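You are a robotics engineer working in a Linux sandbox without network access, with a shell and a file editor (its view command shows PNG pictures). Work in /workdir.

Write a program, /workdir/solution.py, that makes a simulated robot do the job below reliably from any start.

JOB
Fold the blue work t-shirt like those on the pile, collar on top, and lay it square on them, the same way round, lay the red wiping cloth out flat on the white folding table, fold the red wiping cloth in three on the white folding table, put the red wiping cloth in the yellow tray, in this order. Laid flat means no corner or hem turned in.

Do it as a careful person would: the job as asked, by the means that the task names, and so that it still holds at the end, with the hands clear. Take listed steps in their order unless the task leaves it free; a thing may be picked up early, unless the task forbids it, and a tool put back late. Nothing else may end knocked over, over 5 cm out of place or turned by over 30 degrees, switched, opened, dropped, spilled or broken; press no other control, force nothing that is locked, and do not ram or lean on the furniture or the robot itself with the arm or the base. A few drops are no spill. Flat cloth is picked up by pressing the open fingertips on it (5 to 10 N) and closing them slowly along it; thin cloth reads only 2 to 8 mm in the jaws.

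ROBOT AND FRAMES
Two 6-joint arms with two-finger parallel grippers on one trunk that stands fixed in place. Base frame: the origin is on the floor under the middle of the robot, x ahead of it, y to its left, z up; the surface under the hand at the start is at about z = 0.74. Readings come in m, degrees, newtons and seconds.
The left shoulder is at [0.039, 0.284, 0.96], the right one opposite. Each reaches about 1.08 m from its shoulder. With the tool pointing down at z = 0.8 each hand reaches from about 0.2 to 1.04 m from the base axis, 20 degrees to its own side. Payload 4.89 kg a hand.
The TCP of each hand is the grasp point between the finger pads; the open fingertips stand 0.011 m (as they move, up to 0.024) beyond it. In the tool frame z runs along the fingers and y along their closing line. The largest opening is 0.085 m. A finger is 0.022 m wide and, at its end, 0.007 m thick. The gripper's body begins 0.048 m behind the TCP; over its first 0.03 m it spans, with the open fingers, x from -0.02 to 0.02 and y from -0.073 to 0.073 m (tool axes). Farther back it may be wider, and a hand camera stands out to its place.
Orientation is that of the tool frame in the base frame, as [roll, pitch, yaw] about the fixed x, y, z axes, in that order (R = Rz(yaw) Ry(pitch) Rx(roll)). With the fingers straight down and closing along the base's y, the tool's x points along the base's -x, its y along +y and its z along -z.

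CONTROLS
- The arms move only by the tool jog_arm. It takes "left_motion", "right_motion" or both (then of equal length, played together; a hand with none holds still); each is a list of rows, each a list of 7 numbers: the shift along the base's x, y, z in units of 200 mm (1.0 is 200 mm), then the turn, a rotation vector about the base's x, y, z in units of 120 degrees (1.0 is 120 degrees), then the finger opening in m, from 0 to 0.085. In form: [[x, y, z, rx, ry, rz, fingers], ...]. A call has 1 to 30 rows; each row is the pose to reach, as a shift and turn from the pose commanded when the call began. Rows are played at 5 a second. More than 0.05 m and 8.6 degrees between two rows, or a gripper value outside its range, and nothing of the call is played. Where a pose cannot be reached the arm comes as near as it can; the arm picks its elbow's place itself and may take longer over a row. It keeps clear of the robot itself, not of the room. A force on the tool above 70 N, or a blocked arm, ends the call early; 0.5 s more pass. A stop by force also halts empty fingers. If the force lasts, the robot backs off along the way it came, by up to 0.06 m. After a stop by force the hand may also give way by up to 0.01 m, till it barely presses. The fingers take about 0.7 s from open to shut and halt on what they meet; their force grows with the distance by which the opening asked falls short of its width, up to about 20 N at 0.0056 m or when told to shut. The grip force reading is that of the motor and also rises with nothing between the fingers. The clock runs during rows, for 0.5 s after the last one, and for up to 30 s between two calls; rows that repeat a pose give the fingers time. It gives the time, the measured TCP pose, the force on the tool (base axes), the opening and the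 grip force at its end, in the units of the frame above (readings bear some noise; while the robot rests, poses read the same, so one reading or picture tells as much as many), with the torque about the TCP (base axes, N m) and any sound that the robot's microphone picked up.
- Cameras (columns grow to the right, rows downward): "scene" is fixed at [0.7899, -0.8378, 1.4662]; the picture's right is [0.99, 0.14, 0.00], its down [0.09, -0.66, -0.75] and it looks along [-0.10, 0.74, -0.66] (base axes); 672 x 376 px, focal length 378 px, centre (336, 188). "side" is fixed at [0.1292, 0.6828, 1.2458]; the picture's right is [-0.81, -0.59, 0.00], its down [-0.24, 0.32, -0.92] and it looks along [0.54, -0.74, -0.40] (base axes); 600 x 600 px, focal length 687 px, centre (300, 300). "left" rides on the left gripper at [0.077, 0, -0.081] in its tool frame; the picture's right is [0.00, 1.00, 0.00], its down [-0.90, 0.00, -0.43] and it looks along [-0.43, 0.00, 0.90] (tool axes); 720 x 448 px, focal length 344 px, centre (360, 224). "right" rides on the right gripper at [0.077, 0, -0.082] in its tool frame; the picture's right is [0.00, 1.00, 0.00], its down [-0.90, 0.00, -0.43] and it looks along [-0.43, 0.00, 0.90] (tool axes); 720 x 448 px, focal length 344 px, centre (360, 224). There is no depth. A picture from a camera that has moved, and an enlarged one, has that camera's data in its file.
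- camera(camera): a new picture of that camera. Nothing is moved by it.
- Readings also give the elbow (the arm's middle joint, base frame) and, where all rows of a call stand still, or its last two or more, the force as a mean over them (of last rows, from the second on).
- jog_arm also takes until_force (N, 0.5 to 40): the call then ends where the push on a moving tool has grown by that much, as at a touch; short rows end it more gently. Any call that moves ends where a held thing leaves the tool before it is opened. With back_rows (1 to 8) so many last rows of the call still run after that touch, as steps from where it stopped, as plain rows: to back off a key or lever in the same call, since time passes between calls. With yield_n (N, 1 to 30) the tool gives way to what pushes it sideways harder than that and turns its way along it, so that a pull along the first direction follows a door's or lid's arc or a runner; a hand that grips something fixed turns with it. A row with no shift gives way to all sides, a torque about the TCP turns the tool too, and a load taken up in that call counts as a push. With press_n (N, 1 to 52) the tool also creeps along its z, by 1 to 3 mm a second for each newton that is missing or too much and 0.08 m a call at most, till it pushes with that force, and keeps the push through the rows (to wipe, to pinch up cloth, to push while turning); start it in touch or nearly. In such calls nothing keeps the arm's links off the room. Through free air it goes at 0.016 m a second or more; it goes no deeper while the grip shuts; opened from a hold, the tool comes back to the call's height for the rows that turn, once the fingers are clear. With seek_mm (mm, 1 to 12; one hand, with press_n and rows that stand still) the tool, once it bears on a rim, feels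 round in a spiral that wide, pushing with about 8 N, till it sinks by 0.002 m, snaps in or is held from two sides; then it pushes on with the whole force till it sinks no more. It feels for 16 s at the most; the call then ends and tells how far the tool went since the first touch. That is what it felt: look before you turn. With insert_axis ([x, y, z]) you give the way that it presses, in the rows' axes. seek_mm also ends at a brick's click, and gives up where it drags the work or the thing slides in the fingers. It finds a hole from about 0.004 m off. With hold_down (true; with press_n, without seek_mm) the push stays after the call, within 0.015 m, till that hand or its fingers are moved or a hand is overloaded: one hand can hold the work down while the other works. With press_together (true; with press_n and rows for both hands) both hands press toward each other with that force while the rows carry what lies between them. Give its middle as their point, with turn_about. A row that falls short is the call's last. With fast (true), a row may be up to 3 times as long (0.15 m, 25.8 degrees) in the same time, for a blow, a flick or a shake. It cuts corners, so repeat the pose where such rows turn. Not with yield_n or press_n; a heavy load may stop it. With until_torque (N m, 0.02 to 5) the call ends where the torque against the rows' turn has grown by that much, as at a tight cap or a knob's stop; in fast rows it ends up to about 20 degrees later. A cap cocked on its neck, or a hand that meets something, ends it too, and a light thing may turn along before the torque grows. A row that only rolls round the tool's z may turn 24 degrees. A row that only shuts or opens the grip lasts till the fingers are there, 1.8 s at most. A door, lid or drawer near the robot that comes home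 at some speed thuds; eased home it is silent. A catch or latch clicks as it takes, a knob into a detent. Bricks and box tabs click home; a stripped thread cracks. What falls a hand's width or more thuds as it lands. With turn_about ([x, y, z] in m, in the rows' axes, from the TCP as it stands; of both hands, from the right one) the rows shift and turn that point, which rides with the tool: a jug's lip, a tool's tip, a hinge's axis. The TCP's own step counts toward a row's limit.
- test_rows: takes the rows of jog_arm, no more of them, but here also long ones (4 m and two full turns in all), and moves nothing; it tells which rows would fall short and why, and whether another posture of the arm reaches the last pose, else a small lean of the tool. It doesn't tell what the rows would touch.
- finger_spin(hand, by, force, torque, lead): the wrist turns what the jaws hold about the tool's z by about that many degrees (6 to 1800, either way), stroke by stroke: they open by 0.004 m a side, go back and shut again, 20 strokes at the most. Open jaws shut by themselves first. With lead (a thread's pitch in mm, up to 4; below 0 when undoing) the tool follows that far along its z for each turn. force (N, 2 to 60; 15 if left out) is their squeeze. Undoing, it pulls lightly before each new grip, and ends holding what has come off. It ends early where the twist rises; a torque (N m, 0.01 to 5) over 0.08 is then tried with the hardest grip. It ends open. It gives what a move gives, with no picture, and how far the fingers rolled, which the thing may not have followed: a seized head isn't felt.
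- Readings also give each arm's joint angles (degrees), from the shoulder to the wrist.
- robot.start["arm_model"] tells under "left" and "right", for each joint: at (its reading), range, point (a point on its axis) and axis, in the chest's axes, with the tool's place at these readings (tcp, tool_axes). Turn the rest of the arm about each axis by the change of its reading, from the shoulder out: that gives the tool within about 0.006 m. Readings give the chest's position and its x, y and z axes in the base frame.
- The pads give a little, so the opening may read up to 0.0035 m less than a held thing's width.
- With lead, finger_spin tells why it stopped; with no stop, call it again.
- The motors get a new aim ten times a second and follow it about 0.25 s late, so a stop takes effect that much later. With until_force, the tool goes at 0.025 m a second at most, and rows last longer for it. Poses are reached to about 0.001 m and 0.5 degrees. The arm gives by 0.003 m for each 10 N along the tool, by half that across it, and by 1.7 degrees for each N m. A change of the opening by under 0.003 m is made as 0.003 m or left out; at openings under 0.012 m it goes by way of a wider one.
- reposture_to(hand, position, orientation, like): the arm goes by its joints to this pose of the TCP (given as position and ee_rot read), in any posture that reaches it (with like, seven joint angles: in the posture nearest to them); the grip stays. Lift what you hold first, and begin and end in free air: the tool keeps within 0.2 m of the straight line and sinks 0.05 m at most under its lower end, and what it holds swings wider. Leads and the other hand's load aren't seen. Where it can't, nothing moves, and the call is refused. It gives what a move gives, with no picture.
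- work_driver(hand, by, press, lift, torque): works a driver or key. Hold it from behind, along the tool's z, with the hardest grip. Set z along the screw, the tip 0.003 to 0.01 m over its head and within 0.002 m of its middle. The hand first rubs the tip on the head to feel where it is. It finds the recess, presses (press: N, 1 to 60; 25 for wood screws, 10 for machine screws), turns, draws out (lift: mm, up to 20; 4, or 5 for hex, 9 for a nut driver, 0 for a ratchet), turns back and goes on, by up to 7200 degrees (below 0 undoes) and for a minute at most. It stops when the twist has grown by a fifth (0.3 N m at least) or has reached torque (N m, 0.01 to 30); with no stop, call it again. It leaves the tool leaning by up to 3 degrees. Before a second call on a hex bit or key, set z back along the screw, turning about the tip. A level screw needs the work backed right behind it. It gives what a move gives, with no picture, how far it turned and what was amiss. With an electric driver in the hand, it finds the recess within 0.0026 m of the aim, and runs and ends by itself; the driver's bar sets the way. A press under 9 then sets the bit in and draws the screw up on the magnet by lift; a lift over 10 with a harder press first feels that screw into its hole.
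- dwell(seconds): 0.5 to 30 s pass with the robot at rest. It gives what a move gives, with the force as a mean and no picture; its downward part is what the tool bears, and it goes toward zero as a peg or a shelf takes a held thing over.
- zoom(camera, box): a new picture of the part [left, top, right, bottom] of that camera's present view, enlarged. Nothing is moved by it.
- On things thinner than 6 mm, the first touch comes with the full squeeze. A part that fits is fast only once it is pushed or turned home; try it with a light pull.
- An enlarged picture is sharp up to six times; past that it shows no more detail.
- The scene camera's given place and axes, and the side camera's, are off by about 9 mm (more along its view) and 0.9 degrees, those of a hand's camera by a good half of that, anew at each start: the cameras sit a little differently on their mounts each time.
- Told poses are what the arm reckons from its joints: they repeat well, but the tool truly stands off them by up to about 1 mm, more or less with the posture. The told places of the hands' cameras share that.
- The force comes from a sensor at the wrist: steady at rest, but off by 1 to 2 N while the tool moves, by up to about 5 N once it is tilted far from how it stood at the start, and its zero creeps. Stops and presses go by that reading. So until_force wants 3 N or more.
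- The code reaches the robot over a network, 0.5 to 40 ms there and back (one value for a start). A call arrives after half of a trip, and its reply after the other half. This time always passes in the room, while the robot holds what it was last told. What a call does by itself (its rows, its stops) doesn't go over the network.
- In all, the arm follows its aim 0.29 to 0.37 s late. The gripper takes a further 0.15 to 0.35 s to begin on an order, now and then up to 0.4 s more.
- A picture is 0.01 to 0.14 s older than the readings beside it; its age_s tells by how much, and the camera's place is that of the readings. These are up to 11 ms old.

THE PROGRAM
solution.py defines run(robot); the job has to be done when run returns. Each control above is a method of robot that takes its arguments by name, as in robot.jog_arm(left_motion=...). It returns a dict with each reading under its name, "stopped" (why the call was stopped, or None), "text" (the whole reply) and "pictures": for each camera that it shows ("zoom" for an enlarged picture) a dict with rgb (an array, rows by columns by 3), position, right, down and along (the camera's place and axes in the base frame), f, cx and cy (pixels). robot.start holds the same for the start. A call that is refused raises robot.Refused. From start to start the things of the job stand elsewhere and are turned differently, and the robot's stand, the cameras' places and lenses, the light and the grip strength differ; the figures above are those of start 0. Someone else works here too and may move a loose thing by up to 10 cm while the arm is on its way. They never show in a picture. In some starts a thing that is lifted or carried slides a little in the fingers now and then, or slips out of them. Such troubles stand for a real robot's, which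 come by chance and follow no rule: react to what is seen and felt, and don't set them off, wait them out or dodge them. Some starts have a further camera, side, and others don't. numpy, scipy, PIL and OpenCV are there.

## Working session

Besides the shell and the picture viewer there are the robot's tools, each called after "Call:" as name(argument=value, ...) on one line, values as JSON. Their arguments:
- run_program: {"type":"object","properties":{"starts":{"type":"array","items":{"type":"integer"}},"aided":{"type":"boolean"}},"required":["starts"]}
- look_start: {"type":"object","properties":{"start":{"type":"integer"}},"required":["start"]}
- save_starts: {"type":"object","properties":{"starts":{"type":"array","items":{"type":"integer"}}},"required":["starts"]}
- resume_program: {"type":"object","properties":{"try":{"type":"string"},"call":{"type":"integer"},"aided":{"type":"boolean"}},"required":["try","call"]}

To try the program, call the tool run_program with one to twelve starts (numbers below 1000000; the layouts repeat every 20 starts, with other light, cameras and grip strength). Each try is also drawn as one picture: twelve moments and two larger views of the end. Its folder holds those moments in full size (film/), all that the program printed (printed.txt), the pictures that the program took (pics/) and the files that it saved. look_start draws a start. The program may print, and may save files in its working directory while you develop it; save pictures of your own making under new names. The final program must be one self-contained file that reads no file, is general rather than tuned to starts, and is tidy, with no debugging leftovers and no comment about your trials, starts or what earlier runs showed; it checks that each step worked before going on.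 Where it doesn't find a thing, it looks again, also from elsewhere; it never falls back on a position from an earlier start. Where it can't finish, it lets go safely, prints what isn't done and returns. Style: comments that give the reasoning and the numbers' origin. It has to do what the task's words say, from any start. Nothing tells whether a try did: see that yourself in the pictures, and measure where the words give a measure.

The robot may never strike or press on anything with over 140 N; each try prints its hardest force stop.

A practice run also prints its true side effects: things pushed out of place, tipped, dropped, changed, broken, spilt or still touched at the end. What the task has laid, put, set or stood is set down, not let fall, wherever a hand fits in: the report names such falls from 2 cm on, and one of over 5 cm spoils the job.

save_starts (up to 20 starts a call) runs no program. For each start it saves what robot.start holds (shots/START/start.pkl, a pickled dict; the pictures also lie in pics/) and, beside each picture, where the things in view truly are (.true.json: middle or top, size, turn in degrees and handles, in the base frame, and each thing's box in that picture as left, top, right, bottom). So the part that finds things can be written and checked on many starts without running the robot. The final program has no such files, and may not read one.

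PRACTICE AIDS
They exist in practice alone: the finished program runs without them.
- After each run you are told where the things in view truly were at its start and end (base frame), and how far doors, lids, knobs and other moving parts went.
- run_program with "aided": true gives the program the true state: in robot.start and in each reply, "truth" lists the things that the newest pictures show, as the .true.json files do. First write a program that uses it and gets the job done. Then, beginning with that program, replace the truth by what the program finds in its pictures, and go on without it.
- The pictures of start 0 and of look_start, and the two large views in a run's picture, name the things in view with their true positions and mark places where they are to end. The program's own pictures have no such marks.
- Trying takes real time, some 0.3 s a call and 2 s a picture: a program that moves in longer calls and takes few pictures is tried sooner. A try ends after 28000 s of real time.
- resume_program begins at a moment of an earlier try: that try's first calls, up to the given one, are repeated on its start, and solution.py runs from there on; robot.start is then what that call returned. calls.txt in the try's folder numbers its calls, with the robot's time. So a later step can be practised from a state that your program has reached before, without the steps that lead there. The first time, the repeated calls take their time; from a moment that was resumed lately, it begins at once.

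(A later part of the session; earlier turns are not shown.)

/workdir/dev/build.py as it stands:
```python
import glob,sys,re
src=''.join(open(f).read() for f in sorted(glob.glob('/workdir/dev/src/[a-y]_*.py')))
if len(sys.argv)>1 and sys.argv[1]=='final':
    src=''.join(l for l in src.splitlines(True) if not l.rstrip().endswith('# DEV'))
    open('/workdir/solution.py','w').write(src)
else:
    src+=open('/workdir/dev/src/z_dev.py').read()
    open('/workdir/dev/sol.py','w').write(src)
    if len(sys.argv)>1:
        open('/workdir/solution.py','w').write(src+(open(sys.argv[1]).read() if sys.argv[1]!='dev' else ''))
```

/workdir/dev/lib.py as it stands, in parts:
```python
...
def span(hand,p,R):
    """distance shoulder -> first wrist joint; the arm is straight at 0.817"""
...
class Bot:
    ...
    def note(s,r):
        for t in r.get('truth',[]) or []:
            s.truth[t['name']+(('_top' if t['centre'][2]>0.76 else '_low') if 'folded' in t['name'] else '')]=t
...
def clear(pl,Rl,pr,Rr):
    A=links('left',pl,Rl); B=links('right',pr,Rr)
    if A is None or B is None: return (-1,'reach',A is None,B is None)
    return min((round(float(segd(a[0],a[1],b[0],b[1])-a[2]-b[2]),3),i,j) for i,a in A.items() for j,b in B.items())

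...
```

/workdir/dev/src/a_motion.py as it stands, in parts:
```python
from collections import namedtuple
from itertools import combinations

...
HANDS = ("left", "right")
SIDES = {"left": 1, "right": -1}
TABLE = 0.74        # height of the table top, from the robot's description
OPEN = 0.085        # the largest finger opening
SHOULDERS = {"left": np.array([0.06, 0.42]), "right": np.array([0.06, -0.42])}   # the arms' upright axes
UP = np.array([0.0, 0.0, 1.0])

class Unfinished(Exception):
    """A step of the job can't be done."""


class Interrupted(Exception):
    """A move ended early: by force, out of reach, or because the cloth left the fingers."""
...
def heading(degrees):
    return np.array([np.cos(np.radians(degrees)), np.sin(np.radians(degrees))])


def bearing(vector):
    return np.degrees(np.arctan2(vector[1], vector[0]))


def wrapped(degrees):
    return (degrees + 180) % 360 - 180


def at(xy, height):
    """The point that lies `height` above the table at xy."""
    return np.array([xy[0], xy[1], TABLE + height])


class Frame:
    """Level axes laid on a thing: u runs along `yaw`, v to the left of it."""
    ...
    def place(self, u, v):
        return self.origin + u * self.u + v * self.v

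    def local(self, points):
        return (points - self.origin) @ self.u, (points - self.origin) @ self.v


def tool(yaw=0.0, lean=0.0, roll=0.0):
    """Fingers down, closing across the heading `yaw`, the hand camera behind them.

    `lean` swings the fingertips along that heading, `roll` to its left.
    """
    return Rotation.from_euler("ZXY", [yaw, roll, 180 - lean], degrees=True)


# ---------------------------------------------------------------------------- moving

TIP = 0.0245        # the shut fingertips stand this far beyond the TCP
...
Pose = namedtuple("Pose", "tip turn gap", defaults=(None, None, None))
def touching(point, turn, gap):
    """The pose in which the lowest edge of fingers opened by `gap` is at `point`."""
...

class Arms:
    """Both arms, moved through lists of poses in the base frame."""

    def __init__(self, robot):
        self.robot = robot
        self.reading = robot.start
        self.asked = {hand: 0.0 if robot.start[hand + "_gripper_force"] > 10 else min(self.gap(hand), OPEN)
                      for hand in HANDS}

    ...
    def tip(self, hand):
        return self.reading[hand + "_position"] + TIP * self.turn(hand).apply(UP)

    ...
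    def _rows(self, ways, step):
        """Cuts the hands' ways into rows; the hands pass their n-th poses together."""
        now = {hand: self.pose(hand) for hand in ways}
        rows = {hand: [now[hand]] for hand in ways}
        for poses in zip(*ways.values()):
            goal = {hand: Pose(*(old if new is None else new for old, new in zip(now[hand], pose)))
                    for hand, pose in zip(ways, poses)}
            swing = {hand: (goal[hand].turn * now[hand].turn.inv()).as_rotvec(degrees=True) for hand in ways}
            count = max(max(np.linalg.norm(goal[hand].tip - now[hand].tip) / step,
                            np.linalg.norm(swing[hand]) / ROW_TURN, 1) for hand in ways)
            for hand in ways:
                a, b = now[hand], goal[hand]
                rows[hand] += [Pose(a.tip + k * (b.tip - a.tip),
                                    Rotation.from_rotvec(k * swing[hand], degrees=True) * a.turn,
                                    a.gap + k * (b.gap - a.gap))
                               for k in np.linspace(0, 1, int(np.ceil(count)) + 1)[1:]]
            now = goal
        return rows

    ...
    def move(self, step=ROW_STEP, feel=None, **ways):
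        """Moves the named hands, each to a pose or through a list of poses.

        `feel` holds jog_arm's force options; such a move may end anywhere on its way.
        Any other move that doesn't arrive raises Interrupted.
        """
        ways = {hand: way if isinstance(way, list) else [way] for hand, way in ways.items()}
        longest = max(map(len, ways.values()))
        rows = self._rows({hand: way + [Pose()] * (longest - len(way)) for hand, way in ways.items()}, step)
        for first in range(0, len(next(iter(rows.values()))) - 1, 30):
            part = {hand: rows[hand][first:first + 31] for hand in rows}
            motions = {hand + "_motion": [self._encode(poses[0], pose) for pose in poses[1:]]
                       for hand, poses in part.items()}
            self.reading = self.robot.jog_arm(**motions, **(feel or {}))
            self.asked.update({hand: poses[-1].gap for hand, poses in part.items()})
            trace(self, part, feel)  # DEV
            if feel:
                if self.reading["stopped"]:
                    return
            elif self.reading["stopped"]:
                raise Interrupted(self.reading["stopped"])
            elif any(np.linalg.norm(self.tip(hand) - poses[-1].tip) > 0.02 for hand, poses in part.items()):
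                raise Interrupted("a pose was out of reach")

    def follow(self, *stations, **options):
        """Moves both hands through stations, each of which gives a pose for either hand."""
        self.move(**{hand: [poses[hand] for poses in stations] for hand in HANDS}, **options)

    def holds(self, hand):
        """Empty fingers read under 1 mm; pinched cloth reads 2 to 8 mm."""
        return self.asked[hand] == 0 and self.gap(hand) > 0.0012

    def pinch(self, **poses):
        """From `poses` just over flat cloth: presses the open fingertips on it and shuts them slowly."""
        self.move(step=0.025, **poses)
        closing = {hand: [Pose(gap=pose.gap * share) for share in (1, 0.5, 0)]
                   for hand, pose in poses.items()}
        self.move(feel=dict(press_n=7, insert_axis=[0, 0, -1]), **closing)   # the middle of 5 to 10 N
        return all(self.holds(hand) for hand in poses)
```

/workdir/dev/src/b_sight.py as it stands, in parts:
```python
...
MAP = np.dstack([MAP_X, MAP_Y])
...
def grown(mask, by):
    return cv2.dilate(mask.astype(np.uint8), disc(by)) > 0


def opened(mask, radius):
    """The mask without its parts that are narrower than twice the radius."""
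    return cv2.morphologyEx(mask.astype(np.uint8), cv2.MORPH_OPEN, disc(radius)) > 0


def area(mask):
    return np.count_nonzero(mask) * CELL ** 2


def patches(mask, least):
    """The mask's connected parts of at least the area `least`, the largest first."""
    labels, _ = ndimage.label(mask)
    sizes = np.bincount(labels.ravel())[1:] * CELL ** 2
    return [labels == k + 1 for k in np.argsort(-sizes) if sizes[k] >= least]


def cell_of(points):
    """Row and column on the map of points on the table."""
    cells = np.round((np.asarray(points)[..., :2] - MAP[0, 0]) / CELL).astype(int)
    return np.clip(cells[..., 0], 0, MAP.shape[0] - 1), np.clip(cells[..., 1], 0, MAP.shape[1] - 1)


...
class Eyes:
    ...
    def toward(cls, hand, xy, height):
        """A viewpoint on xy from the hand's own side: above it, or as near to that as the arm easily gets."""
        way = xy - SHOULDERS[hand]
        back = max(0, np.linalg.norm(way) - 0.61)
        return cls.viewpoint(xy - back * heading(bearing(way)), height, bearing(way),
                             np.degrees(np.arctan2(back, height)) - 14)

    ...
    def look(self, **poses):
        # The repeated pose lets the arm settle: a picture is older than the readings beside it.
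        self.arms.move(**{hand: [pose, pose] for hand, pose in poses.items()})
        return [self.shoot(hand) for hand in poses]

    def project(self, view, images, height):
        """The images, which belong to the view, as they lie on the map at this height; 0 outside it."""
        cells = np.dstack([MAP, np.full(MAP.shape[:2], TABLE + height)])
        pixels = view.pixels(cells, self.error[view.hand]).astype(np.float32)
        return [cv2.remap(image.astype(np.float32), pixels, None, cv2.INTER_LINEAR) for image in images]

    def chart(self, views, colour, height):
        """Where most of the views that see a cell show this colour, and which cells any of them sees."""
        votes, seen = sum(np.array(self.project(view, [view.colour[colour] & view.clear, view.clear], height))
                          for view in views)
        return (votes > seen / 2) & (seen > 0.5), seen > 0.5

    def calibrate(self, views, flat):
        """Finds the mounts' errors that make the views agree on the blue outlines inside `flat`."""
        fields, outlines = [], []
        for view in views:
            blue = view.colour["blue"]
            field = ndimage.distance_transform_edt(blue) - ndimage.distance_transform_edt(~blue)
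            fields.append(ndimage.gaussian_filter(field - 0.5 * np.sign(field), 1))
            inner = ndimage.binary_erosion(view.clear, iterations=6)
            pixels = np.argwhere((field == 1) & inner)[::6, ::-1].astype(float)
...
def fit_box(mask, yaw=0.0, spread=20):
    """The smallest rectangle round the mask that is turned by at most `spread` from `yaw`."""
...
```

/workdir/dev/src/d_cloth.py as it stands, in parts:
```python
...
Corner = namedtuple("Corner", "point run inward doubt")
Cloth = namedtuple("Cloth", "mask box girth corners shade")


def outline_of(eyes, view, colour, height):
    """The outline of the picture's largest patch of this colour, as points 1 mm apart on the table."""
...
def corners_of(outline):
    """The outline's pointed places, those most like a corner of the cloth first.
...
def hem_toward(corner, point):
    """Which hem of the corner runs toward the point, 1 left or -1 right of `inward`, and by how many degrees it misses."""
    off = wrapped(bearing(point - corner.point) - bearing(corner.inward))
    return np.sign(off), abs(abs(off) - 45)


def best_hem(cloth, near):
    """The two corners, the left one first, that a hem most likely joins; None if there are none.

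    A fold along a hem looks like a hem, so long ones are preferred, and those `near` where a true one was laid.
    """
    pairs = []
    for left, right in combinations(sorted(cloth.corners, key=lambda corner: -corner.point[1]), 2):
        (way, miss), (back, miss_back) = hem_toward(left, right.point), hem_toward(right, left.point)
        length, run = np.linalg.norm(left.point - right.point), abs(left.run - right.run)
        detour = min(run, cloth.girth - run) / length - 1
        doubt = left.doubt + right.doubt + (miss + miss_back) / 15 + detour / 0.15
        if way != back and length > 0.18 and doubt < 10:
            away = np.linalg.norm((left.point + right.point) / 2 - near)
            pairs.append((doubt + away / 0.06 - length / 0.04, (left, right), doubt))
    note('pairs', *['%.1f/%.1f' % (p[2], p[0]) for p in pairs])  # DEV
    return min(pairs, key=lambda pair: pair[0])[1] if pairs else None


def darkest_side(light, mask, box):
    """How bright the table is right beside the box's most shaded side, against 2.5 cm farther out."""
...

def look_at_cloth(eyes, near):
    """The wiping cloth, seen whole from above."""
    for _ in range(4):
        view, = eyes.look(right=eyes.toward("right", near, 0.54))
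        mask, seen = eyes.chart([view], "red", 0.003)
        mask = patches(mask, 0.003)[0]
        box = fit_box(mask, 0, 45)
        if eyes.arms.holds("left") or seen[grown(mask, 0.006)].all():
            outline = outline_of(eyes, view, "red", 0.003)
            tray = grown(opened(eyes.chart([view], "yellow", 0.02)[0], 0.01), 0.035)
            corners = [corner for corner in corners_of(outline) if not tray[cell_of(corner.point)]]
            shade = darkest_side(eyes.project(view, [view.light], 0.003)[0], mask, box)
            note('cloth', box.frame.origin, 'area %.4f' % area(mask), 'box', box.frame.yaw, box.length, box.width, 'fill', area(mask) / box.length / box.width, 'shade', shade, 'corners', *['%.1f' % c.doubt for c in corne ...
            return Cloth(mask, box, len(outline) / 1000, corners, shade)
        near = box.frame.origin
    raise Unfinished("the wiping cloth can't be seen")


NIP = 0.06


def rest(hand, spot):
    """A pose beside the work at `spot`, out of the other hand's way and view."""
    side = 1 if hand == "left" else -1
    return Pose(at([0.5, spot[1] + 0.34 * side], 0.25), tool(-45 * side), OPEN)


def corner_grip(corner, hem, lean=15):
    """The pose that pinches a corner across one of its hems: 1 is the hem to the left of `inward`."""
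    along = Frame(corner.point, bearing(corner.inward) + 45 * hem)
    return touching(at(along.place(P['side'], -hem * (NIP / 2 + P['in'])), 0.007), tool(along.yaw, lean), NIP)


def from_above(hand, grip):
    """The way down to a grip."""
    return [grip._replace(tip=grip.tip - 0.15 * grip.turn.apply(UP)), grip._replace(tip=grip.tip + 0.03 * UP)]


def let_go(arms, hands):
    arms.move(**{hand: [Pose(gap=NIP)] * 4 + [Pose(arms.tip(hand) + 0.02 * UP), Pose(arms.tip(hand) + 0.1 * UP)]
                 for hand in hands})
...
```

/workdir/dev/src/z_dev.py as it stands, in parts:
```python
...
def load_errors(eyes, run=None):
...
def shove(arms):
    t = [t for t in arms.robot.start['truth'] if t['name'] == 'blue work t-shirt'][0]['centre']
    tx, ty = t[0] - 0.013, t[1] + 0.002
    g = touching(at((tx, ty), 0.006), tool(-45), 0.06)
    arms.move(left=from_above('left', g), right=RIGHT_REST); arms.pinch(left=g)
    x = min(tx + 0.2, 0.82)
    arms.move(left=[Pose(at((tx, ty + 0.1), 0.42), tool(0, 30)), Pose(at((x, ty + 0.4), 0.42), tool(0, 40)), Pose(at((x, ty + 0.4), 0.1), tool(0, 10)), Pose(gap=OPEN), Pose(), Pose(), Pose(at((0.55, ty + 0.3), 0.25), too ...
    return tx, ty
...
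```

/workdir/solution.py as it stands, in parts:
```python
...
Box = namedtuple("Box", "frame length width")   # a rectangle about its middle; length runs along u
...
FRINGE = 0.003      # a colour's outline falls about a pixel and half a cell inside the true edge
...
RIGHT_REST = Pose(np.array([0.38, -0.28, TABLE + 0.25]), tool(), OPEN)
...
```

View /workdir/dev/m.png

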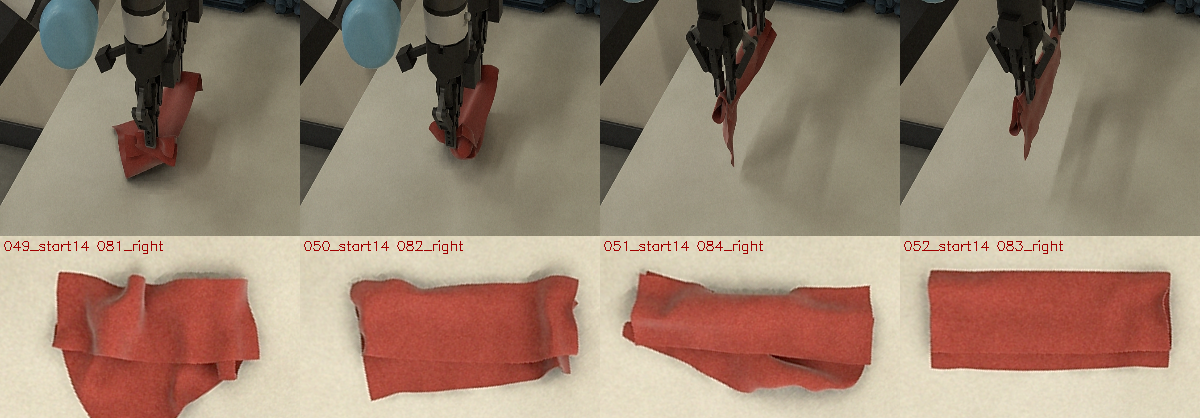

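```bash
cd /workdir; python3 - <<'E'
s=open('dev/src/a_motion.py').read()
s=s.replace('''# ---------------------------------------------------------------------------- moving
''','''def wrist_yaw(hand, turn):
    """The tool's heading, counted from the middle of what the last joint allows over the table."""
    x, y, _, _ = (turn * tool().inv()).as_quat()[[3, 2, 0, 1]]
    return wrapped(2 * bearing((x, y)) + 25 * SIDES[hand])


def swing_between(hand, start, goal):
    """The rotation vector from one turn to another: the long way round where the last joint would run out."""
    swing = (goal * start.inv()).as_rotvec(degrees=True)
    if abs(wrist_yaw(hand, goal) - wrist_yaw(hand, start)) > 180:
        swing *= 1 - 360 / np.linalg.norm(swing)
    return swing


# ---------------------------------------------------------------------------- moving
''')
s=s.replace('''    x, y, _, _ = (turn * tool().inv()).as_quat()[[3, 2, 0, 1]]
    return wrapped(2 * bearing((x, y)) + 25 * SIDES[hand])
''','''    _, _, sine, cosine = (turn * tool().inv()).as_quat()
    return wrapped(2 * bearing((cosine, sine)) + 25 * SIDES[hand])
''')
s=s.replace('''swing = {hand: (goal[hand].turn * now[hand].turn.inv()).as_rotvec(degrees=True) for hand in ways}''','''swing = {hand: swing_between(hand, now[hand].turn, goal[hand].turn) for hand in ways}''')
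s=s.replace('''        for first in range(0, len(next(iter(rows.values()))) - 1, 30):
            part = {hand: rows[hand][first:first + 31] for hand in rows}
''','''        while len(next(iter(rows.values()))) > 1:
            # A call takes 30 rows, and its turns are told from its start, so they stay under half a circle.
            count = min(len(list(takewhile(lambda pose: (pose.turn * poses[0].turn.inv()).magnitude() < 2.9, poses[:31])))
                        for poses in rows.values())
            part = {hand: poses[:count] for hand, poses in rows.items()}
            rows = {hand: poses[count - 1:] for hand, poses in rows.items()}
''')
s=s.replace('from itertools import combinations','from itertools import combinations, takewhile')
i=s.index('    def pinch(self')
s=s[:i]+'''    def pinch(self, **poses):
        """From `poses` just over flat cloth: presses the open fingertips on it and shuts them slowly."""
        self.move(step=0.025, **poses)
        closing = {hand: [Pose(gap=pose.gap * share) for share in (1, 0.5, 0)]
                   for hand, pose in poses.items()}
        self.move(feel=dict(press_n=7, insert_axis=[0, 0, -1]), **closing)   # the middle of 5 to 10 N
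        return all(self.holds(hand) for hand in poses)

    def pinch_from_above(self, **poses):
        """Comes down along the fingers and pinches; raises Interrupted if a hand stays empty."""
        self.move(**{hand: from_above(pose) for hand, pose in poses.items()})
        if not self.pinch(**poses):
            raise Interrupted("a pinch stayed empty")

    def let_go(self):
        """Sets down what the hands hold, wherever they are, and raises them clear."""
        holding = [hand for hand in HANDS if self.holds(hand)]
        if holding:
            self.move(feel=dict(until_force=6), **{hand: Pose(at(self.tip(hand), 0.015)) for hand in holding})
        self.move(feel=dict(until_force=40), **{hand: [Pose(gap=max(self.asked[hand], 0.04))] * 4 for hand in HANDS})
        self.move(feel=dict(until_force=40), **{hand: Pose(self.tip(hand) + np.r_[0.04 * heading(bearing(
            SHOULDERS[hand] - self.tip(hand)[:2])), max(0, TABLE + 0.12 - self.tip(hand)[2])]) for hand in HANDS})
'''
s=s.replace('''class Arms:''','''def from_above(grip):
    """The way down to just over a grip."""
    return [grip._replace(tip=grip.tip - 0.15 * grip.turn.apply(UP)), grip._replace(tip=grip.tip + 0.03 * UP)]


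class Arms:''')
open('dev/src/a_motion.py','w').write(s)

s=open('dev/src/b_sight.py').read()
s=s.replace('''    def calibrate(self, views, flat):''','''    def find(self, colour, near, height, name):
        """The largest patch of a colour, seen whole by the right hand's camera, and that view.

        It looks at `near` first, then closer at a patch that is cut off, else over the rest of the table.
        """
        elsewhere = [np.array(xy) for xy in ((0.55, -0.3), (0.85, -0.35), (0.8, 0.05), (0.5, 0.1), (0.55, -0.55))]
        for _ in range(8):
            view, = self.look(right=self.toward("right", near, 0.54))
            mask, seen = self.chart([view], colour, height)
            # Leads, labels and the prints on the shirts are thinner or smaller than this.
            bodies = patches(opened(ndimage.binary_fill_holes(mask), 0.01), 0.008)
            if bodies:
                patch = next(part for part in patches(ndimage.binary_fill_holes(mask), 0) if part[bodies[0]].any())
                middle = MAP[patch].mean(axis=0)
                if seen[grown(patch, 0.006)].all() or np.linalg.norm(middle - near) < 0.03:
                    return patch, view
                near = middle
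            elif elsewhere:
                near = elsewhere.pop(0)
        raise Unfinished(name + " can't be seen")

    def calibrate(self, views, flat):''')
open('dev/src/b_sight.py','w').write(s)

s=open('dev/src/d_cloth.py').read()
i=s.index('def look_at_cloth')
s=s[:i]+'''def look_at_cloth(eyes, near):
    mask, view = eyes.find("red", near, 0.003, "the wiping cloth")
    box = fit_box(mask, 0, 45)
    outline = outline_of(eyes, view, "red", 0.003)
    tray = grown(opened(eyes.chart([view], "yellow", 0.02)[0], 0.01), 0.035)
    corners = [corner for corner in corners_of(outline) if not tray[cell_of(corner.point)]]
    shade = darkest_side(eyes.project(view, [view.light], 0.003)[0], mask, box)
    note('cloth', box.frame.origin, 'area %.4f' % area(mask), 'box', box.frame.yaw, box.length, box.width, 'fill', area(mask) / box.length / box.width, 'shade %.2f' % shade, 'corners', *['%.1f' % c.doubt for c in corners[:5]], say=True)  # DEV
    return Cloth(mask, box, len(outline) / 1000, corners, shade)


def fill(cloth):
    """The share of its rectangle that the cloth covers."""
    return area(cloth.mask) / (cloth.box.length * cloth.box.width)


def reaches(hand, point):
    """Whether the hand, pointing down, gets to this place on the table with some room to move."""
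    return 0.3 < np.linalg.norm(point - SHOULDERS[hand]) < 0.885


def rest(hand, spot):
    """A pose beside the work at `spot`, out of the other hand's way and view."""
    return Pose(at([0.5, spot[1] + 0.34 * SIDES[hand]], 0.25), tool(-45 * SIDES[hand]), OPEN)


def corner_grip(hand, corner, hem, lean=15):
    """The pose that pinches a corner across one of its hems: 1 is the hem to the left of `inward`.

    The outer finger stands just off the hem, so that only the hem's edge is gathered.
    """
    along = Frame(corner.point, bearing(corner.inward) + 45 * hem)
    turn = tool(along.yaw, lean)
    if abs(wrist_yaw(hand, turn)) > 140:
        turn = tool(along.yaw + 180, -lean)
    return touching(at(along.place(0.02, -hem * (NIP / 2 - 0.003)), 0.007), turn, NIP)


def drop_corners(arms, *hands):
    arms.move(**{hand: [Pose(gap=NIP)] * 4 + [Pose(arms.tip(hand) + 0.02 * UP), Pose(arms.tip(hand) + 0.1 * UP)]
                 for hand in hands})


def fetch(arms, cloth, spot):
    """Lifts the cloth with one hand, from wherever it lies, and lays it trailing at `spot`."""
    inner = MAP[opened(cloth.mask, 0.012)]
    hand = "right" if inner[:, 1].mean() < spot[1] + 0.1 else "left"
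    other = "left" if hand == "right" else "right"
    point = inner[np.argmin(np.linalg.norm(inner - (inner.mean(axis=0) + 0.03 * heading(bearing(SHOULDERS[hand] - inner.mean(axis=0)))), axis=1))]
    grip = touching(at(point, 0.035), tool(), NIP)
    arms.move(**{other: rest(other, spot + [0, 0.1 * SIDES[other]])})
    arms.pinch_from_above(**{hand: grip})
    arms.move(**{hand: [Pose(grip.tip + 0.06 * UP), Pose(at((point + spot) / 2 - [0.05, 0], 0.27)),
                        Pose(at(spot - [0, 0.1], 0.25)), Pose(at(spot + [0, 0.03], 0.02))]})
    drop_corners(arms, hand)
    arms.move(left=rest("left", spot))


def draw_out(arms, eyes, corner, spot, hang):
    """Draws the cloth out by one corner, so that a second one trails beside it, and takes that too.

    With `hang` the cloth is first lifted till it hangs free, which opens what a pull leaves folded.
    Returns what lay_out needs to know of the hold.
    """
    arms.move(right=rest("right", np.minimum(spot, corner.point)))
    grip = corner_grip("left", corner, 1, 0)
    arms.pinch_from_above(left=grip)
    goal = spot + [0, 0.14]
    if hang:
        way = [Pose(at(0.8 * corner.point + 0.2 * goal, 0.15)), Pose(at(goal - [0, 0.33], 0.3), tool(-45, 15)),
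               Pose(at(goal - [0, 0.08], 0.04), tool(-45))]
    else:
        way = [Pose(grip.tip + np.r_[-0.03 * corner.inward, 0.04]), Pose(at(goal - [0, 0.02], 0.04), tool(-45))]
    # In the end the hand leans to the left, out of the other one's view.
    arms.move(left=way + [Pose(at(goal, 0.04), tool(0, 0, -25) * tool().inv() * tool(-45))])
    for _ in range(2):
        others = [other for other in look_at_cloth(eyes, goal - [0, 0.2]).corners
                  if np.linalg.norm(other.point - goal) > 0.13 and reaches("right", other.point)]
        if not others:
            break
        # The cloth trails as a fan. The two next corners lie on its sides, the opposite one inside it.
        fan = [bearing(goal - other.point) for other in others]
        second = others[np.argmin([other.doubt + min(ray - min(fan), max(fan) - ray) / 3
                                   for other, ray in zip(others, fan)])]
        body = hem_toward(second, goal)[0]
        try:
            arms.pinch_from_above(right=corner_grip("right", second, body))
            return body, tool(-90 if body < 0 else 0)
        except Interrupted:
            drop_corners(arms, "right")
    raise Interrupted("no second corner could be taken")


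def take_hem(arms, left, right):
    """Pinches the two corners of a hem. Returns what lay_out needs to know of the hold."""
    body = hem_toward(right, left.point)[0]
    arms.pinch_from_above(left=corner_grip("left", left, -body), right=corner_grip("right", right, body))
    return body, tool(-90, 15)


def lay_out(arms, spot, body, left_turn):
    """Lifts the cloth by the two corners held, stretches the hem between them and lays it out round `spot`.

    `body` is 1 if the cloth is to trail beyond the hands, -1 if before them: so no corner is twisted.
    """
    apart = np.linalg.norm((arms.tip("left") - arms.tip("right"))[:2])
    turns = {"left": left_turn, "right": tool(90, 15)}

    def station(ahead, up, apart):
        # High up and far out, the hands reach only if they point forward.
        forward = Rotation.from_euler("y", -80 * up * (body > 0), degrees=True)
        return {hand: Pose(at(spot + [body * ahead, side * apart / 2], up), forward * turns[hand])
                for hand, side in SIDES.items()}

    # The cloth is about 0.3 m square: at 0.31 m it hangs clear of the table.
    arms.follow({hand: Pose(arms.tip(hand) + 0.1 * UP) for hand in HANDS}, station(0.17, 0.31, max(apart, 0.18)))
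    arms.follow(station(0.17, 0.31, 0.5), feel=dict(until_force=4))
    apart = arms.tip("left")[1] - arms.tip("right")[1] - 0.008   # 0.008: what the arms ran on after the stop
    note('apart', apart, 'body', body, say=True)  # DEV
    arms.follow(*[station(ahead, up, apart)
                  for ahead, up in ((0.17, 0.3), (0.15, 0.23), (-0.13, 0.04), (-0.16, 0.035), (-0.155, 0.01))], step=0.04)
    drop_corners(arms, *HANDS)


def smooth_out(arms, left, right):
    """Slides the cloth along by fingertips laid on one hem, which draws out what is turned under behind."""
    body = hem_toward(right, left.point)[0]
    hem = Frame((left.point + right.point) / 2, bearing(left.point - right.point) - 90)
    half = np.linalg.norm(left.point - right.point) / 2 - 0.055
    grips = {hand: touching(at(hem.place(0.02 * body, side * half), 0.006), tool(hem.yaw), 0.07)
             for hand, side in SIDES.items()}
    arms.move(**{hand: from_above(grip) for hand, grip in grips.items()})
    arms.move(step=0.025, **grips)
    arms.move(feel=dict(press_n=4), **{hand: [Pose()] * 2 for hand in HANDS})
    arms.follow({hand: Pose(arms.tip(hand) - np.r_[0.1 * body * hem.u, 0]) for hand in HANDS},
                step=0.02, feel=dict(press_n=4))
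    arms.follow(*[{hand: Pose(arms.tip(hand) + up * UP) for hand in HANDS} for up in (0.02, 0.1)])


def is_square(cloth):
    """Whether the cloth is about as wide as long and fills its rectangle, with a clean corner in all four."""
    box = cloth.box
    ends = [box.frame.place(u * box.length / 2, v * box.width / 2) for u in (1, -1) for v in (1, -1)]
    return fill(cloth) > 0.955 and 0.75 < box.length / box.width < 1 / 0.75 and all(
        any(corner.doubt < 2.2 and np.linalg.norm(corner.point - end) < 0.015 for corner in cloth.corners)
        for end in ends)


def flatten_cloth(arms, eyes, cloth, spot):
    """Works the cloth till it lies flat at `spot`."""
    free_hem, smoothed, hang, laid_areas = spot, True, False, []
    for _ in range(14):
        size, near = area(cloth.mask), spot
        # A hem that is turned in along its whole length leaves a square outline, but its fold stands
        # higher and darkens the table beside it. In doubtful light the area has to repeat instead.
        repeats = sum(abs(size / other - 1) < 0.015 for other in laid_areas)
        if is_square(cloth) and (cloth.shade > 0.87 or repeats > 1 and size > 0.985 * max(laid_areas)):
            return cloth
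        stuck = repeats > 0 and not smoothed and not is_square(cloth) and fill(cloth) > 0.88 and min(cloth.box[1:]) < 0.7 * max(cloth.box[1:])
        if not smoothed:
            laid_areas.append(size)
        pair = None if stuck else best_hem(cloth, free_hem)
        corners = [corner for corner in cloth.corners[:3] if reaches("left", corner.point)]
        try:
            if pair and not smoothed and fill(cloth) > 0.88:
                note('smooth', say=True)  # DEV
                smoothed = True
                smooth_out(arms, *pair)
            elif pair or corners:
                body, turn = take_hem(arms, *pair) if pair else draw_out(arms, eyes, corners[0], spot, hang)
                lay_out(arms, spot, body, turn)
                free_hem, near, smoothed = spot + [0.08 * body, 0], spot - [0.04 * body, 0], False
            else:
                fetch(arms, cloth, spot)
        except Interrupted as trouble:
            note('trouble', trouble, say=True)  # DEV
            arms.let_go()
        hang = True
        arms.move(left=rest("left", spot))
        cloth = look_at_cloth(eyes, near)
    raise Unfinished("the wiping cloth doesn't lie flat")
'''
s=s.replace('''Cloth = namedtuple("Cloth", "mask box girth corners shade")
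''','''Cloth = namedtuple("Cloth", "mask box girth corners shade")
NIP = 0.06          # the opening from which a corner is pinched
''')
s=s.replace('''        if way != back and length > 0.18 and doubt < 10:''','''        # The arms pass each other only if the hem lies more across than along the robot's view.
        usable = (left.point[1] - right.point[1] > 0.7 * length
                  and reaches("left", left.point) and reaches("right", right.point))
        if way != back and length > 0.18 and doubt < 10 and usable:''')
open('dev/src/d_cloth.py','w').write(s)
E
grep -n "best_hem" -A22 dev/src/d_cloth.py | head -30; python3 -c "
import sys; sys.path.insert(0,'dev')
from lib import *
for d in (0.85,0.885,0.9,0.92):
    print(d,[round(span('left',np.array([0.06+d*0.6,0.42-d*0.8,z]),tool(0)),3) for z in (0.765,0.80,0.915)])
"
```

```text
58:def best_hem(cloth, near):
59-    """The two corners, the left one first, that a hem most likely joins; None if there are none.
60-
61-    A fold along a hem looks like a hem, so long ones are preferred, and those `near` where a true one was laid.
62-    """
63-    pairs = []
64-    for left, right in combinations(sorted(cloth.corners, key=lambda corner: -corner.point[1]), 2):
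65-        (way, miss), (back, miss_back) = hem_toward(left, right.point), hem_toward(right, left.point)
66-        length, run = np.linalg.norm(left.point - right.point), abs(left.run - right.run)
67-        detour = min(run, cloth.girth - run) / length - 1
68-        doubt = left.doubt + right.doubt + (miss + miss_back) / 15 + detour / 0.15
69-        # The arms pass each other only if the hem lies more across than along the robot's view.
70-        usable = (left.point[1] - right.point[1] > 0.7 * length
71-                  and reaches("left", left.point) and reaches("right", right.point))
72-        if way != back and length > 0.18 and doubt < 10 and usable:
73-            away = np.linalg.norm((left.point + right.point) / 2 - near)
74-            pairs.append((doubt + away / 0.06 - length / 0.04, (left, right), doubt))
75-    note('pairs', *['%.1f/%.1f' % (p[2], p[0]) for p in pairs])  # DEV
76-    return min(pairs, key=lambda pair: pair[0])[1] if pairs else None
77-
78-
79-def darkest_side(light, mask, box):
80-    """How bright the table is right beside the box's most shaded side, against 2.5 cm farther out."""
--
250:        pair = None if stuck else best_hem(cloth, free_hem)
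251-        corners = [corner for corner in cloth.corners[:3] if reaches("left", corner.point)]
252-        try:
253-            if pair and not smoothed and fill(cloth) > 0.88:
254-                note('smooth', say=True)  # DEV
255-                smoothed = True
0.85 [np.float64(0.741), np.float64(0.744), np.float64(0.765)]
0.885 [np.float64(0.776), np.float64(0.779), np.float64(0.799)]
0.9 [np.float64(0.791), np.float64(0.794), np.float64(0.814)]
0.92 [np.float64(0.812), np.float64(0.814), np.float64(0.834)]
```

```bash
cd /workdir; python3 - <<'E'
s=open('dev/src/d_cloth.py').read()
s=s.replace('''        stuck = repeats > 0 and not smoothed and not is_square(cloth) and fill(cloth) > 0.88 and min(cloth.box[1:]) < 0.7 * max(cloth.box[1:])
        if not smoothed:
            laid_areas.append(size)
        pair = None if stuck else best_hem(cloth, free_hem)
''','''        if not smoothed:
            laid_areas.append(size)
        # Laid out by the corners of several layers, a folded cloth stays as it is: hang it by one corner.
        stuck = repeats > 0 and squatness(cloth.box) < 0.7
        pair = None if stuck else best_hem(cloth, free_hem)
''')
s=s.replace('''fill(cloth) > 0.955 and 0.75 < box.length / box.width < 1 / 0.75 and all(''','''fill(cloth) > 0.955 and squatness(box) > 0.75 and all(''')
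s=s.replace('''def reaches(hand''','''def squatness(box):
    return min(box.length, box.width) / max(box.length, box.width)


def reaches(hand''')
s=s.replace("if pair and not smoothed and fill(cloth) > 0.88:","if pair and not smoothed and fill(cloth) > 0.88 and squatness(cloth.box) > 0.7:")
i=s.index('def fetch('); j=s.index('def draw_out(')
s=s[:i]+'''def fetch(arms, cloth, spot):
    """Lifts the cloth with one hand from wherever it lies, the tray included, and lays it trailing at `spot`."""
    point = MAP.reshape(-1, 2)[np.argmax(ndimage.distance_transform_edt(cloth.mask))]
    hand, other = ("right", "left") if point[1] < spot[1] + 0.1 else HANDS
    arms.move(**{other: rest(other, spot + [0, 0.1 * SIDES[other]])})
    grip = touching(at(point, 0.03), tool(), NIP)
    arms.pinch_from_above(**{hand: grip})
    arms.move(**{hand: [Pose(grip.tip + 0.08 * UP), Pose(at((point + spot) / 2 - [0.05, 0], 0.27)),
                        Pose(at(spot - [0, 0.1], 0.25)), Pose(at(spot + [0, 0.03], 0.02))]})
    drop_corners(arms, hand)


'''+s[j:]
open('dev/src/d_cloth.py','w').write(s)

open('dev/src/e_tray.py','w').write('''

def abreast(frame, u, half, up, gap=None, tilt=0.0, lean=0.0):
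    """Both hands on the cross line at u, `half` to either side of the axis, closing along u.

    With `gap` the open fingertips are at the height `up`. With `tilt` the hands lean toward +u,
    the fingertips trailing; with `lean` they lean apart.
    """
    swing = Rotation.from_rotvec(tilt * np.r_[frame.v, 0], degrees=True)
    poses = {hand: Pose(at(frame.place(u, side * half), up), swing * tool(frame.yaw - 90, side * lean))
             for hand, side in SIDES.items()}
    return poses if gap is None else {hand: touching(pose.tip, pose.turn, gap) for hand, pose in poses.items()}


def fold_in_three(arms, box):
    """Folds the flat cloth like a Z: its far third is carried over the middle one onto the near one."""
    frame, half = box.frame, box.width / 2 - 0.042
    third = (box.length + 2 * FRINGE) / 3
    arms.pinch_from_above(**abreast(frame, box.length / 2 - (box.length + box.width) / 6 - 0.001, half, 0.005, 0.05))
    # The pinched line swings round the lower crease. It is 0.024 m short of a third away from it,
    # since that much of the middle layer is inside the fingers; leaning, they lay this ridge down too.
    crease, radius = -third / 2 + 0.008, third - 0.024
    arc = ((0.7, 0.5 * radius, 0), (0, 0.85 * radius, -12), (-0.7, 0.6 * radius, -23), (-1, 0.018, -35))
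    arms.follow(*[abreast(frame, crease + ahead * radius, half + 0.001, up, tilt=tilt) for ahead, up, tilt in arc],
                step=0.02)
    out = {hand: arms.tip(hand) - 0.04 * arms.turn(hand).apply(UP) for hand in HANDS}
    arms.move(**{hand: [Pose(gap=0.035)] * 3 + [Pose(out[hand]), Pose(out[hand] + 0.08 * UP)] for hand in HANDS})


def is_third(strip, flat, least_fill):
    """Whether the strip is rectangular, as long as the flat cloth was wide and about a third as deep."""
    depth, width = sorted(strip.box[1:])
    return fill(strip) > least_fill and abs(width - flat.width) < 0.025 and 0.29 < depth / flat.length < 0.45


def look_at_tray(eyes, near):
    """The tray's rim as a rectangle whose length points ahead or to the left."""
    box = fit_box(eyes.find("yellow", near, TRAY_RIM, "the tray")[0], 45, 90)
    if box.length < box.width:
        box = Box(Frame(box.frame.origin, box.frame.yaw + 90), box.width, box.length)
    box = box._replace(frame=Frame(box.frame.origin, (box.frame.yaw + 45) % 180 - 45))
    note('tray', box.frame.origin, box.frame.yaw, box.length, box.width, say=True)  # DEV
    return box


def slide_tray(arms, eyes, tray, goal):
    """Takes the tray by the middle of a long wall and slides it to `goal`. Returns it as it is seen then."""
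    for _ in range(4):
        shift = goal - tray.frame.origin
        if np.linalg.norm(shift) < 0.02:
            return tray
        # The narrow opening keeps the inner finger off a cloth in the tray.
        grip = touching(at(tray.frame.place(0, tray.width / 2 - 0.002), TRAY_RIM / 2), tool(tray.frame.yaw), 0.026)
        arms.move(right=from_above(grip))
        arms.move(feel=dict(until_force=5), right=grip)
        if arms.tip("right")[2] < grip.tip[2] + 0.004:
            arms.move(right=[Pose(gap=0), Pose()])
        if arms.holds("right"):
            with suppress(Interrupted):
                arms.move(step=0.025, right=[Pose(arms.tip("right") + np.r_[shift, 0]), Pose()])
        arms.move(right=[Pose(gap=0.026), Pose(), Pose(arms.tip("right") + 0.1 * UP)])
        tray = look_at_tray(eyes, tray.frame.origin + arms.tip("right")[:2] - grip.tip[:2])
    raise Unfinished("the tray can't be slid")


def dock_for(tray, strip):
    """Where both hands reach into the tray: to the strip's right if the tray points ahead, else beyond the strip."""
    clear = 0.03 + sum(abs(box.frame.u) * box.length / 2 + abs(box.frame.v) * box.width / 2 for box in (tray, strip))
    if tray.frame.yaw < 45:
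        return np.array([min(tray.frame.origin[0], 0.68), strip.frame.origin[1] - clear[1]])
    return np.array([strip.frame.origin[0] + clear[0], -0.1])


def lay_in_tray(arms, strip, tray):
    """Lifts the strip by its far edge, lets it hang and draws it out along the tray's floor."""
    frame, half = strip.frame, strip.width / 2 - 0.04
    depth = strip.length + 2 * FRINGE
    # The outer finger stands on the table and pushes the lower crease up with the top layer. Three
    # layers doubled read over 7 mm; with less, the lower ones would fall out.
    for gap in (0.065, 0.072, 0.08):
        edge = depth / 2 + 0.006 - gap / 2
        grips = abreast(frame, edge, half, 0.008, gap, tilt=2)
        arms.pinch_from_above(**grips)
        note('gaps', arms.gap('left'), arms.gap('right'), say=True)  # DEV
        if min(map(arms.gap, HANDS)) > 0.007 or gap == 0.08:
            break
        arms.follow(*[abreast(frame, edge + 0.015 * share, half, 0.012, gap * share) for share in (0.3, 0.6, 1)],
                    abreast(frame, edge, half, 0.04, gap))
    turned = tray.frame.yaw < 45
    goal = Frame(tray.frame.origin, tray.frame.yaw + (90 if turned else -90))
    goal = Frame(goal.place(-0.016, 0), goal.yaw)   # the ridge in the fingers unfolds by that much

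    def station(place, u, up, gap=None):
        # One behind the other, the hands lean apart to let the arms pass.
        return abreast(place, u, half + 0.001, up, gap, lean=8 * turned)

    way = [Frame(frame.origin + share * (goal.origin - frame.origin), frame.yaw + share * (goal.yaw - frame.yaw))
           for share in (0.25, 0.5, 0.75, 1)]
    start, hanging = -depth / 2 + 0.015, depth + 0.006 - gap + TRAY_FLOOR
    arms.follow(station(frame, edge - 0.02, 0.04), station(frame, -0.03, depth + 0.04),
                *[station(place, start, depth + TRAY_RIM + 0.02) for place in way], step=0.03)
    arms.follow(station(goal, start, hanging + 0.02), station(goal, start + 0.025, hanging - 0.005),
                station(goal, edge - 0.01, 0.03 + TRAY_FLOOR), station(goal, edge, 0.012 + TRAY_FLOOR), step=0.02)
    # The fingers ease outward as they open, just above the floor, so that the ridge spreads again.
    arms.follow(*[station(goal, edge + 0.015 * share, 0.012 + TRAY_FLOOR, gap * share)
                  for share in np.linspace(0.25, 1, 6)])
    arms.follow(*[{hand: Pose(arms.tip(hand) + up * UP) for hand in HANDS} for up in (0.02, 0.1)])


def is_inside(cloth, tray):
    u, v = tray.frame.local(MAP[cloth.mask])
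    return abs(u).max() < tray.length / 2 and abs(v).max() < tray.width / 2


def put_in_tray(arms, eyes, strip, tray, spot):
    """Only both hands keep the fold, and the left one can't reach the tray: so it is slid near, then back."""
    tray = look_at_tray(eyes, tray.frame.origin)
    home = tray.frame.origin
    tray = slide_tray(arms, eyes, tray, dock_for(tray, strip))
    try:
        lay_in_tray(arms, look_at_cloth(eyes, strip.frame.origin).box, tray)
    except Interrupted as trouble:
        note('trouble', trouble, say=True)  # DEV
        arms.let_go()
    arms.move(left=rest("left", spot))
    return slide_tray(arms, eyes, look_at_tray(eyes, tray.frame.origin), home)


def tidy_cloth(arms, eyes, cloth_near, tray_near, spot, done):
    """Lays the cloth flat, folds it and puts it in the tray; starts over where the fold doesn't come out or last."""
    tray = look_at_tray(eyes, tray_near)
    cloth = look_at_cloth(eyes, cloth_near)
    for tries_left in (3, 2, 1, 0):
        flat = flatten_cloth(arms, eyes, cloth, spot).box
        done.add(LAY_FLAT)
        try:
            fold_in_three(arms, flat)
        except Interrupted as trouble:
            note('trouble', trouble, say=True)  # DEV
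            arms.let_go()
        arms.move(left=rest("left", spot))
        cloth = look_at_cloth(eyes, flat.frame.place(-flat.length / 3, 0))
        if not is_third(cloth, flat, 0.9):
            continue
        done.add(FOLD_CLOTH)
        tray = put_in_tray(arms, eyes, cloth.box, tray, spot)
        cloth = look_at_cloth(eyes, tray.frame.origin)
        if is_inside(cloth, tray) and (is_third(cloth, flat, 0.82) or not tries_left):
            done.add(INTO_TRAY)
            return
''')
s=open('dev/src/d_cloth.py').read()
s=s.replace('''NIP = 0.06          # the opening from which a corner is pinched
''','''NIP = 0.06          # the opening from which a corner is pinched
TRAY_RIM, TRAY_FLOOR = 0.03, 0.004   # heights of a shallow plastic tray
''')
open('dev/src/d_cloth.py','w').write(s)
s=open('dev/src/a_motion.py').read()
s=s.replace('from itertools','from contextlib import suppress\nfrom itertools')
s=s.replace('''

class Unfinished(''','''
STEPS = FOLD_SHIRT, LAY_FLAT, FOLD_CLOTH, INTO_TRAY = (
    "fold the t-shirt and lay it square on the pile", "lay the wiping cloth out flat",
    "fold the wiping cloth in three", "put the wiping cloth in the tray")


class Unfinished(''',1)
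open('dev/src/a_motion.py','w').write(s)
s=open('dev/src/z_dev.py').read()
s=s.replace("arms.move(left=from_above('left', g), right=RIGHT_REST)","arms.move(left=from_above(g), right=RIGHT_REST)")
open('dev/src/z_dev.py','w').write(s)
E
cat > dev/e3.py <<'E'
@guarded
def run(arms, eyes):
    load_errors(eyes)
    tx,ty=shove(arms)
    spot = np.array([max(0.55,tx-0.115), np.clip(0,ty-0.15,ty+0.05)])
    done = set()
    tidy_cloth(arms, eyes, np.array([tx-0.12, ty-0.37]), np.array([tx+0.16, ty-0.53]), spot, done)
    print(len(done))
E
python3 dev/build.py dev/e3.py; python3 -c "import ast;ast.parse(open('solution.py').read())"; for s in 9 13 15 8 3 12; do grep -l "^errors {'left': \[0\.0*[1-9]\|^errors {'left': \[-" runs/*_start$s/log.txt | tail -1; done
```

```text
runs/021_start9/log.txt
runs/021_start8/log.txt
runs/018_start3/log.txt
runs/011_start12/log.txt
```

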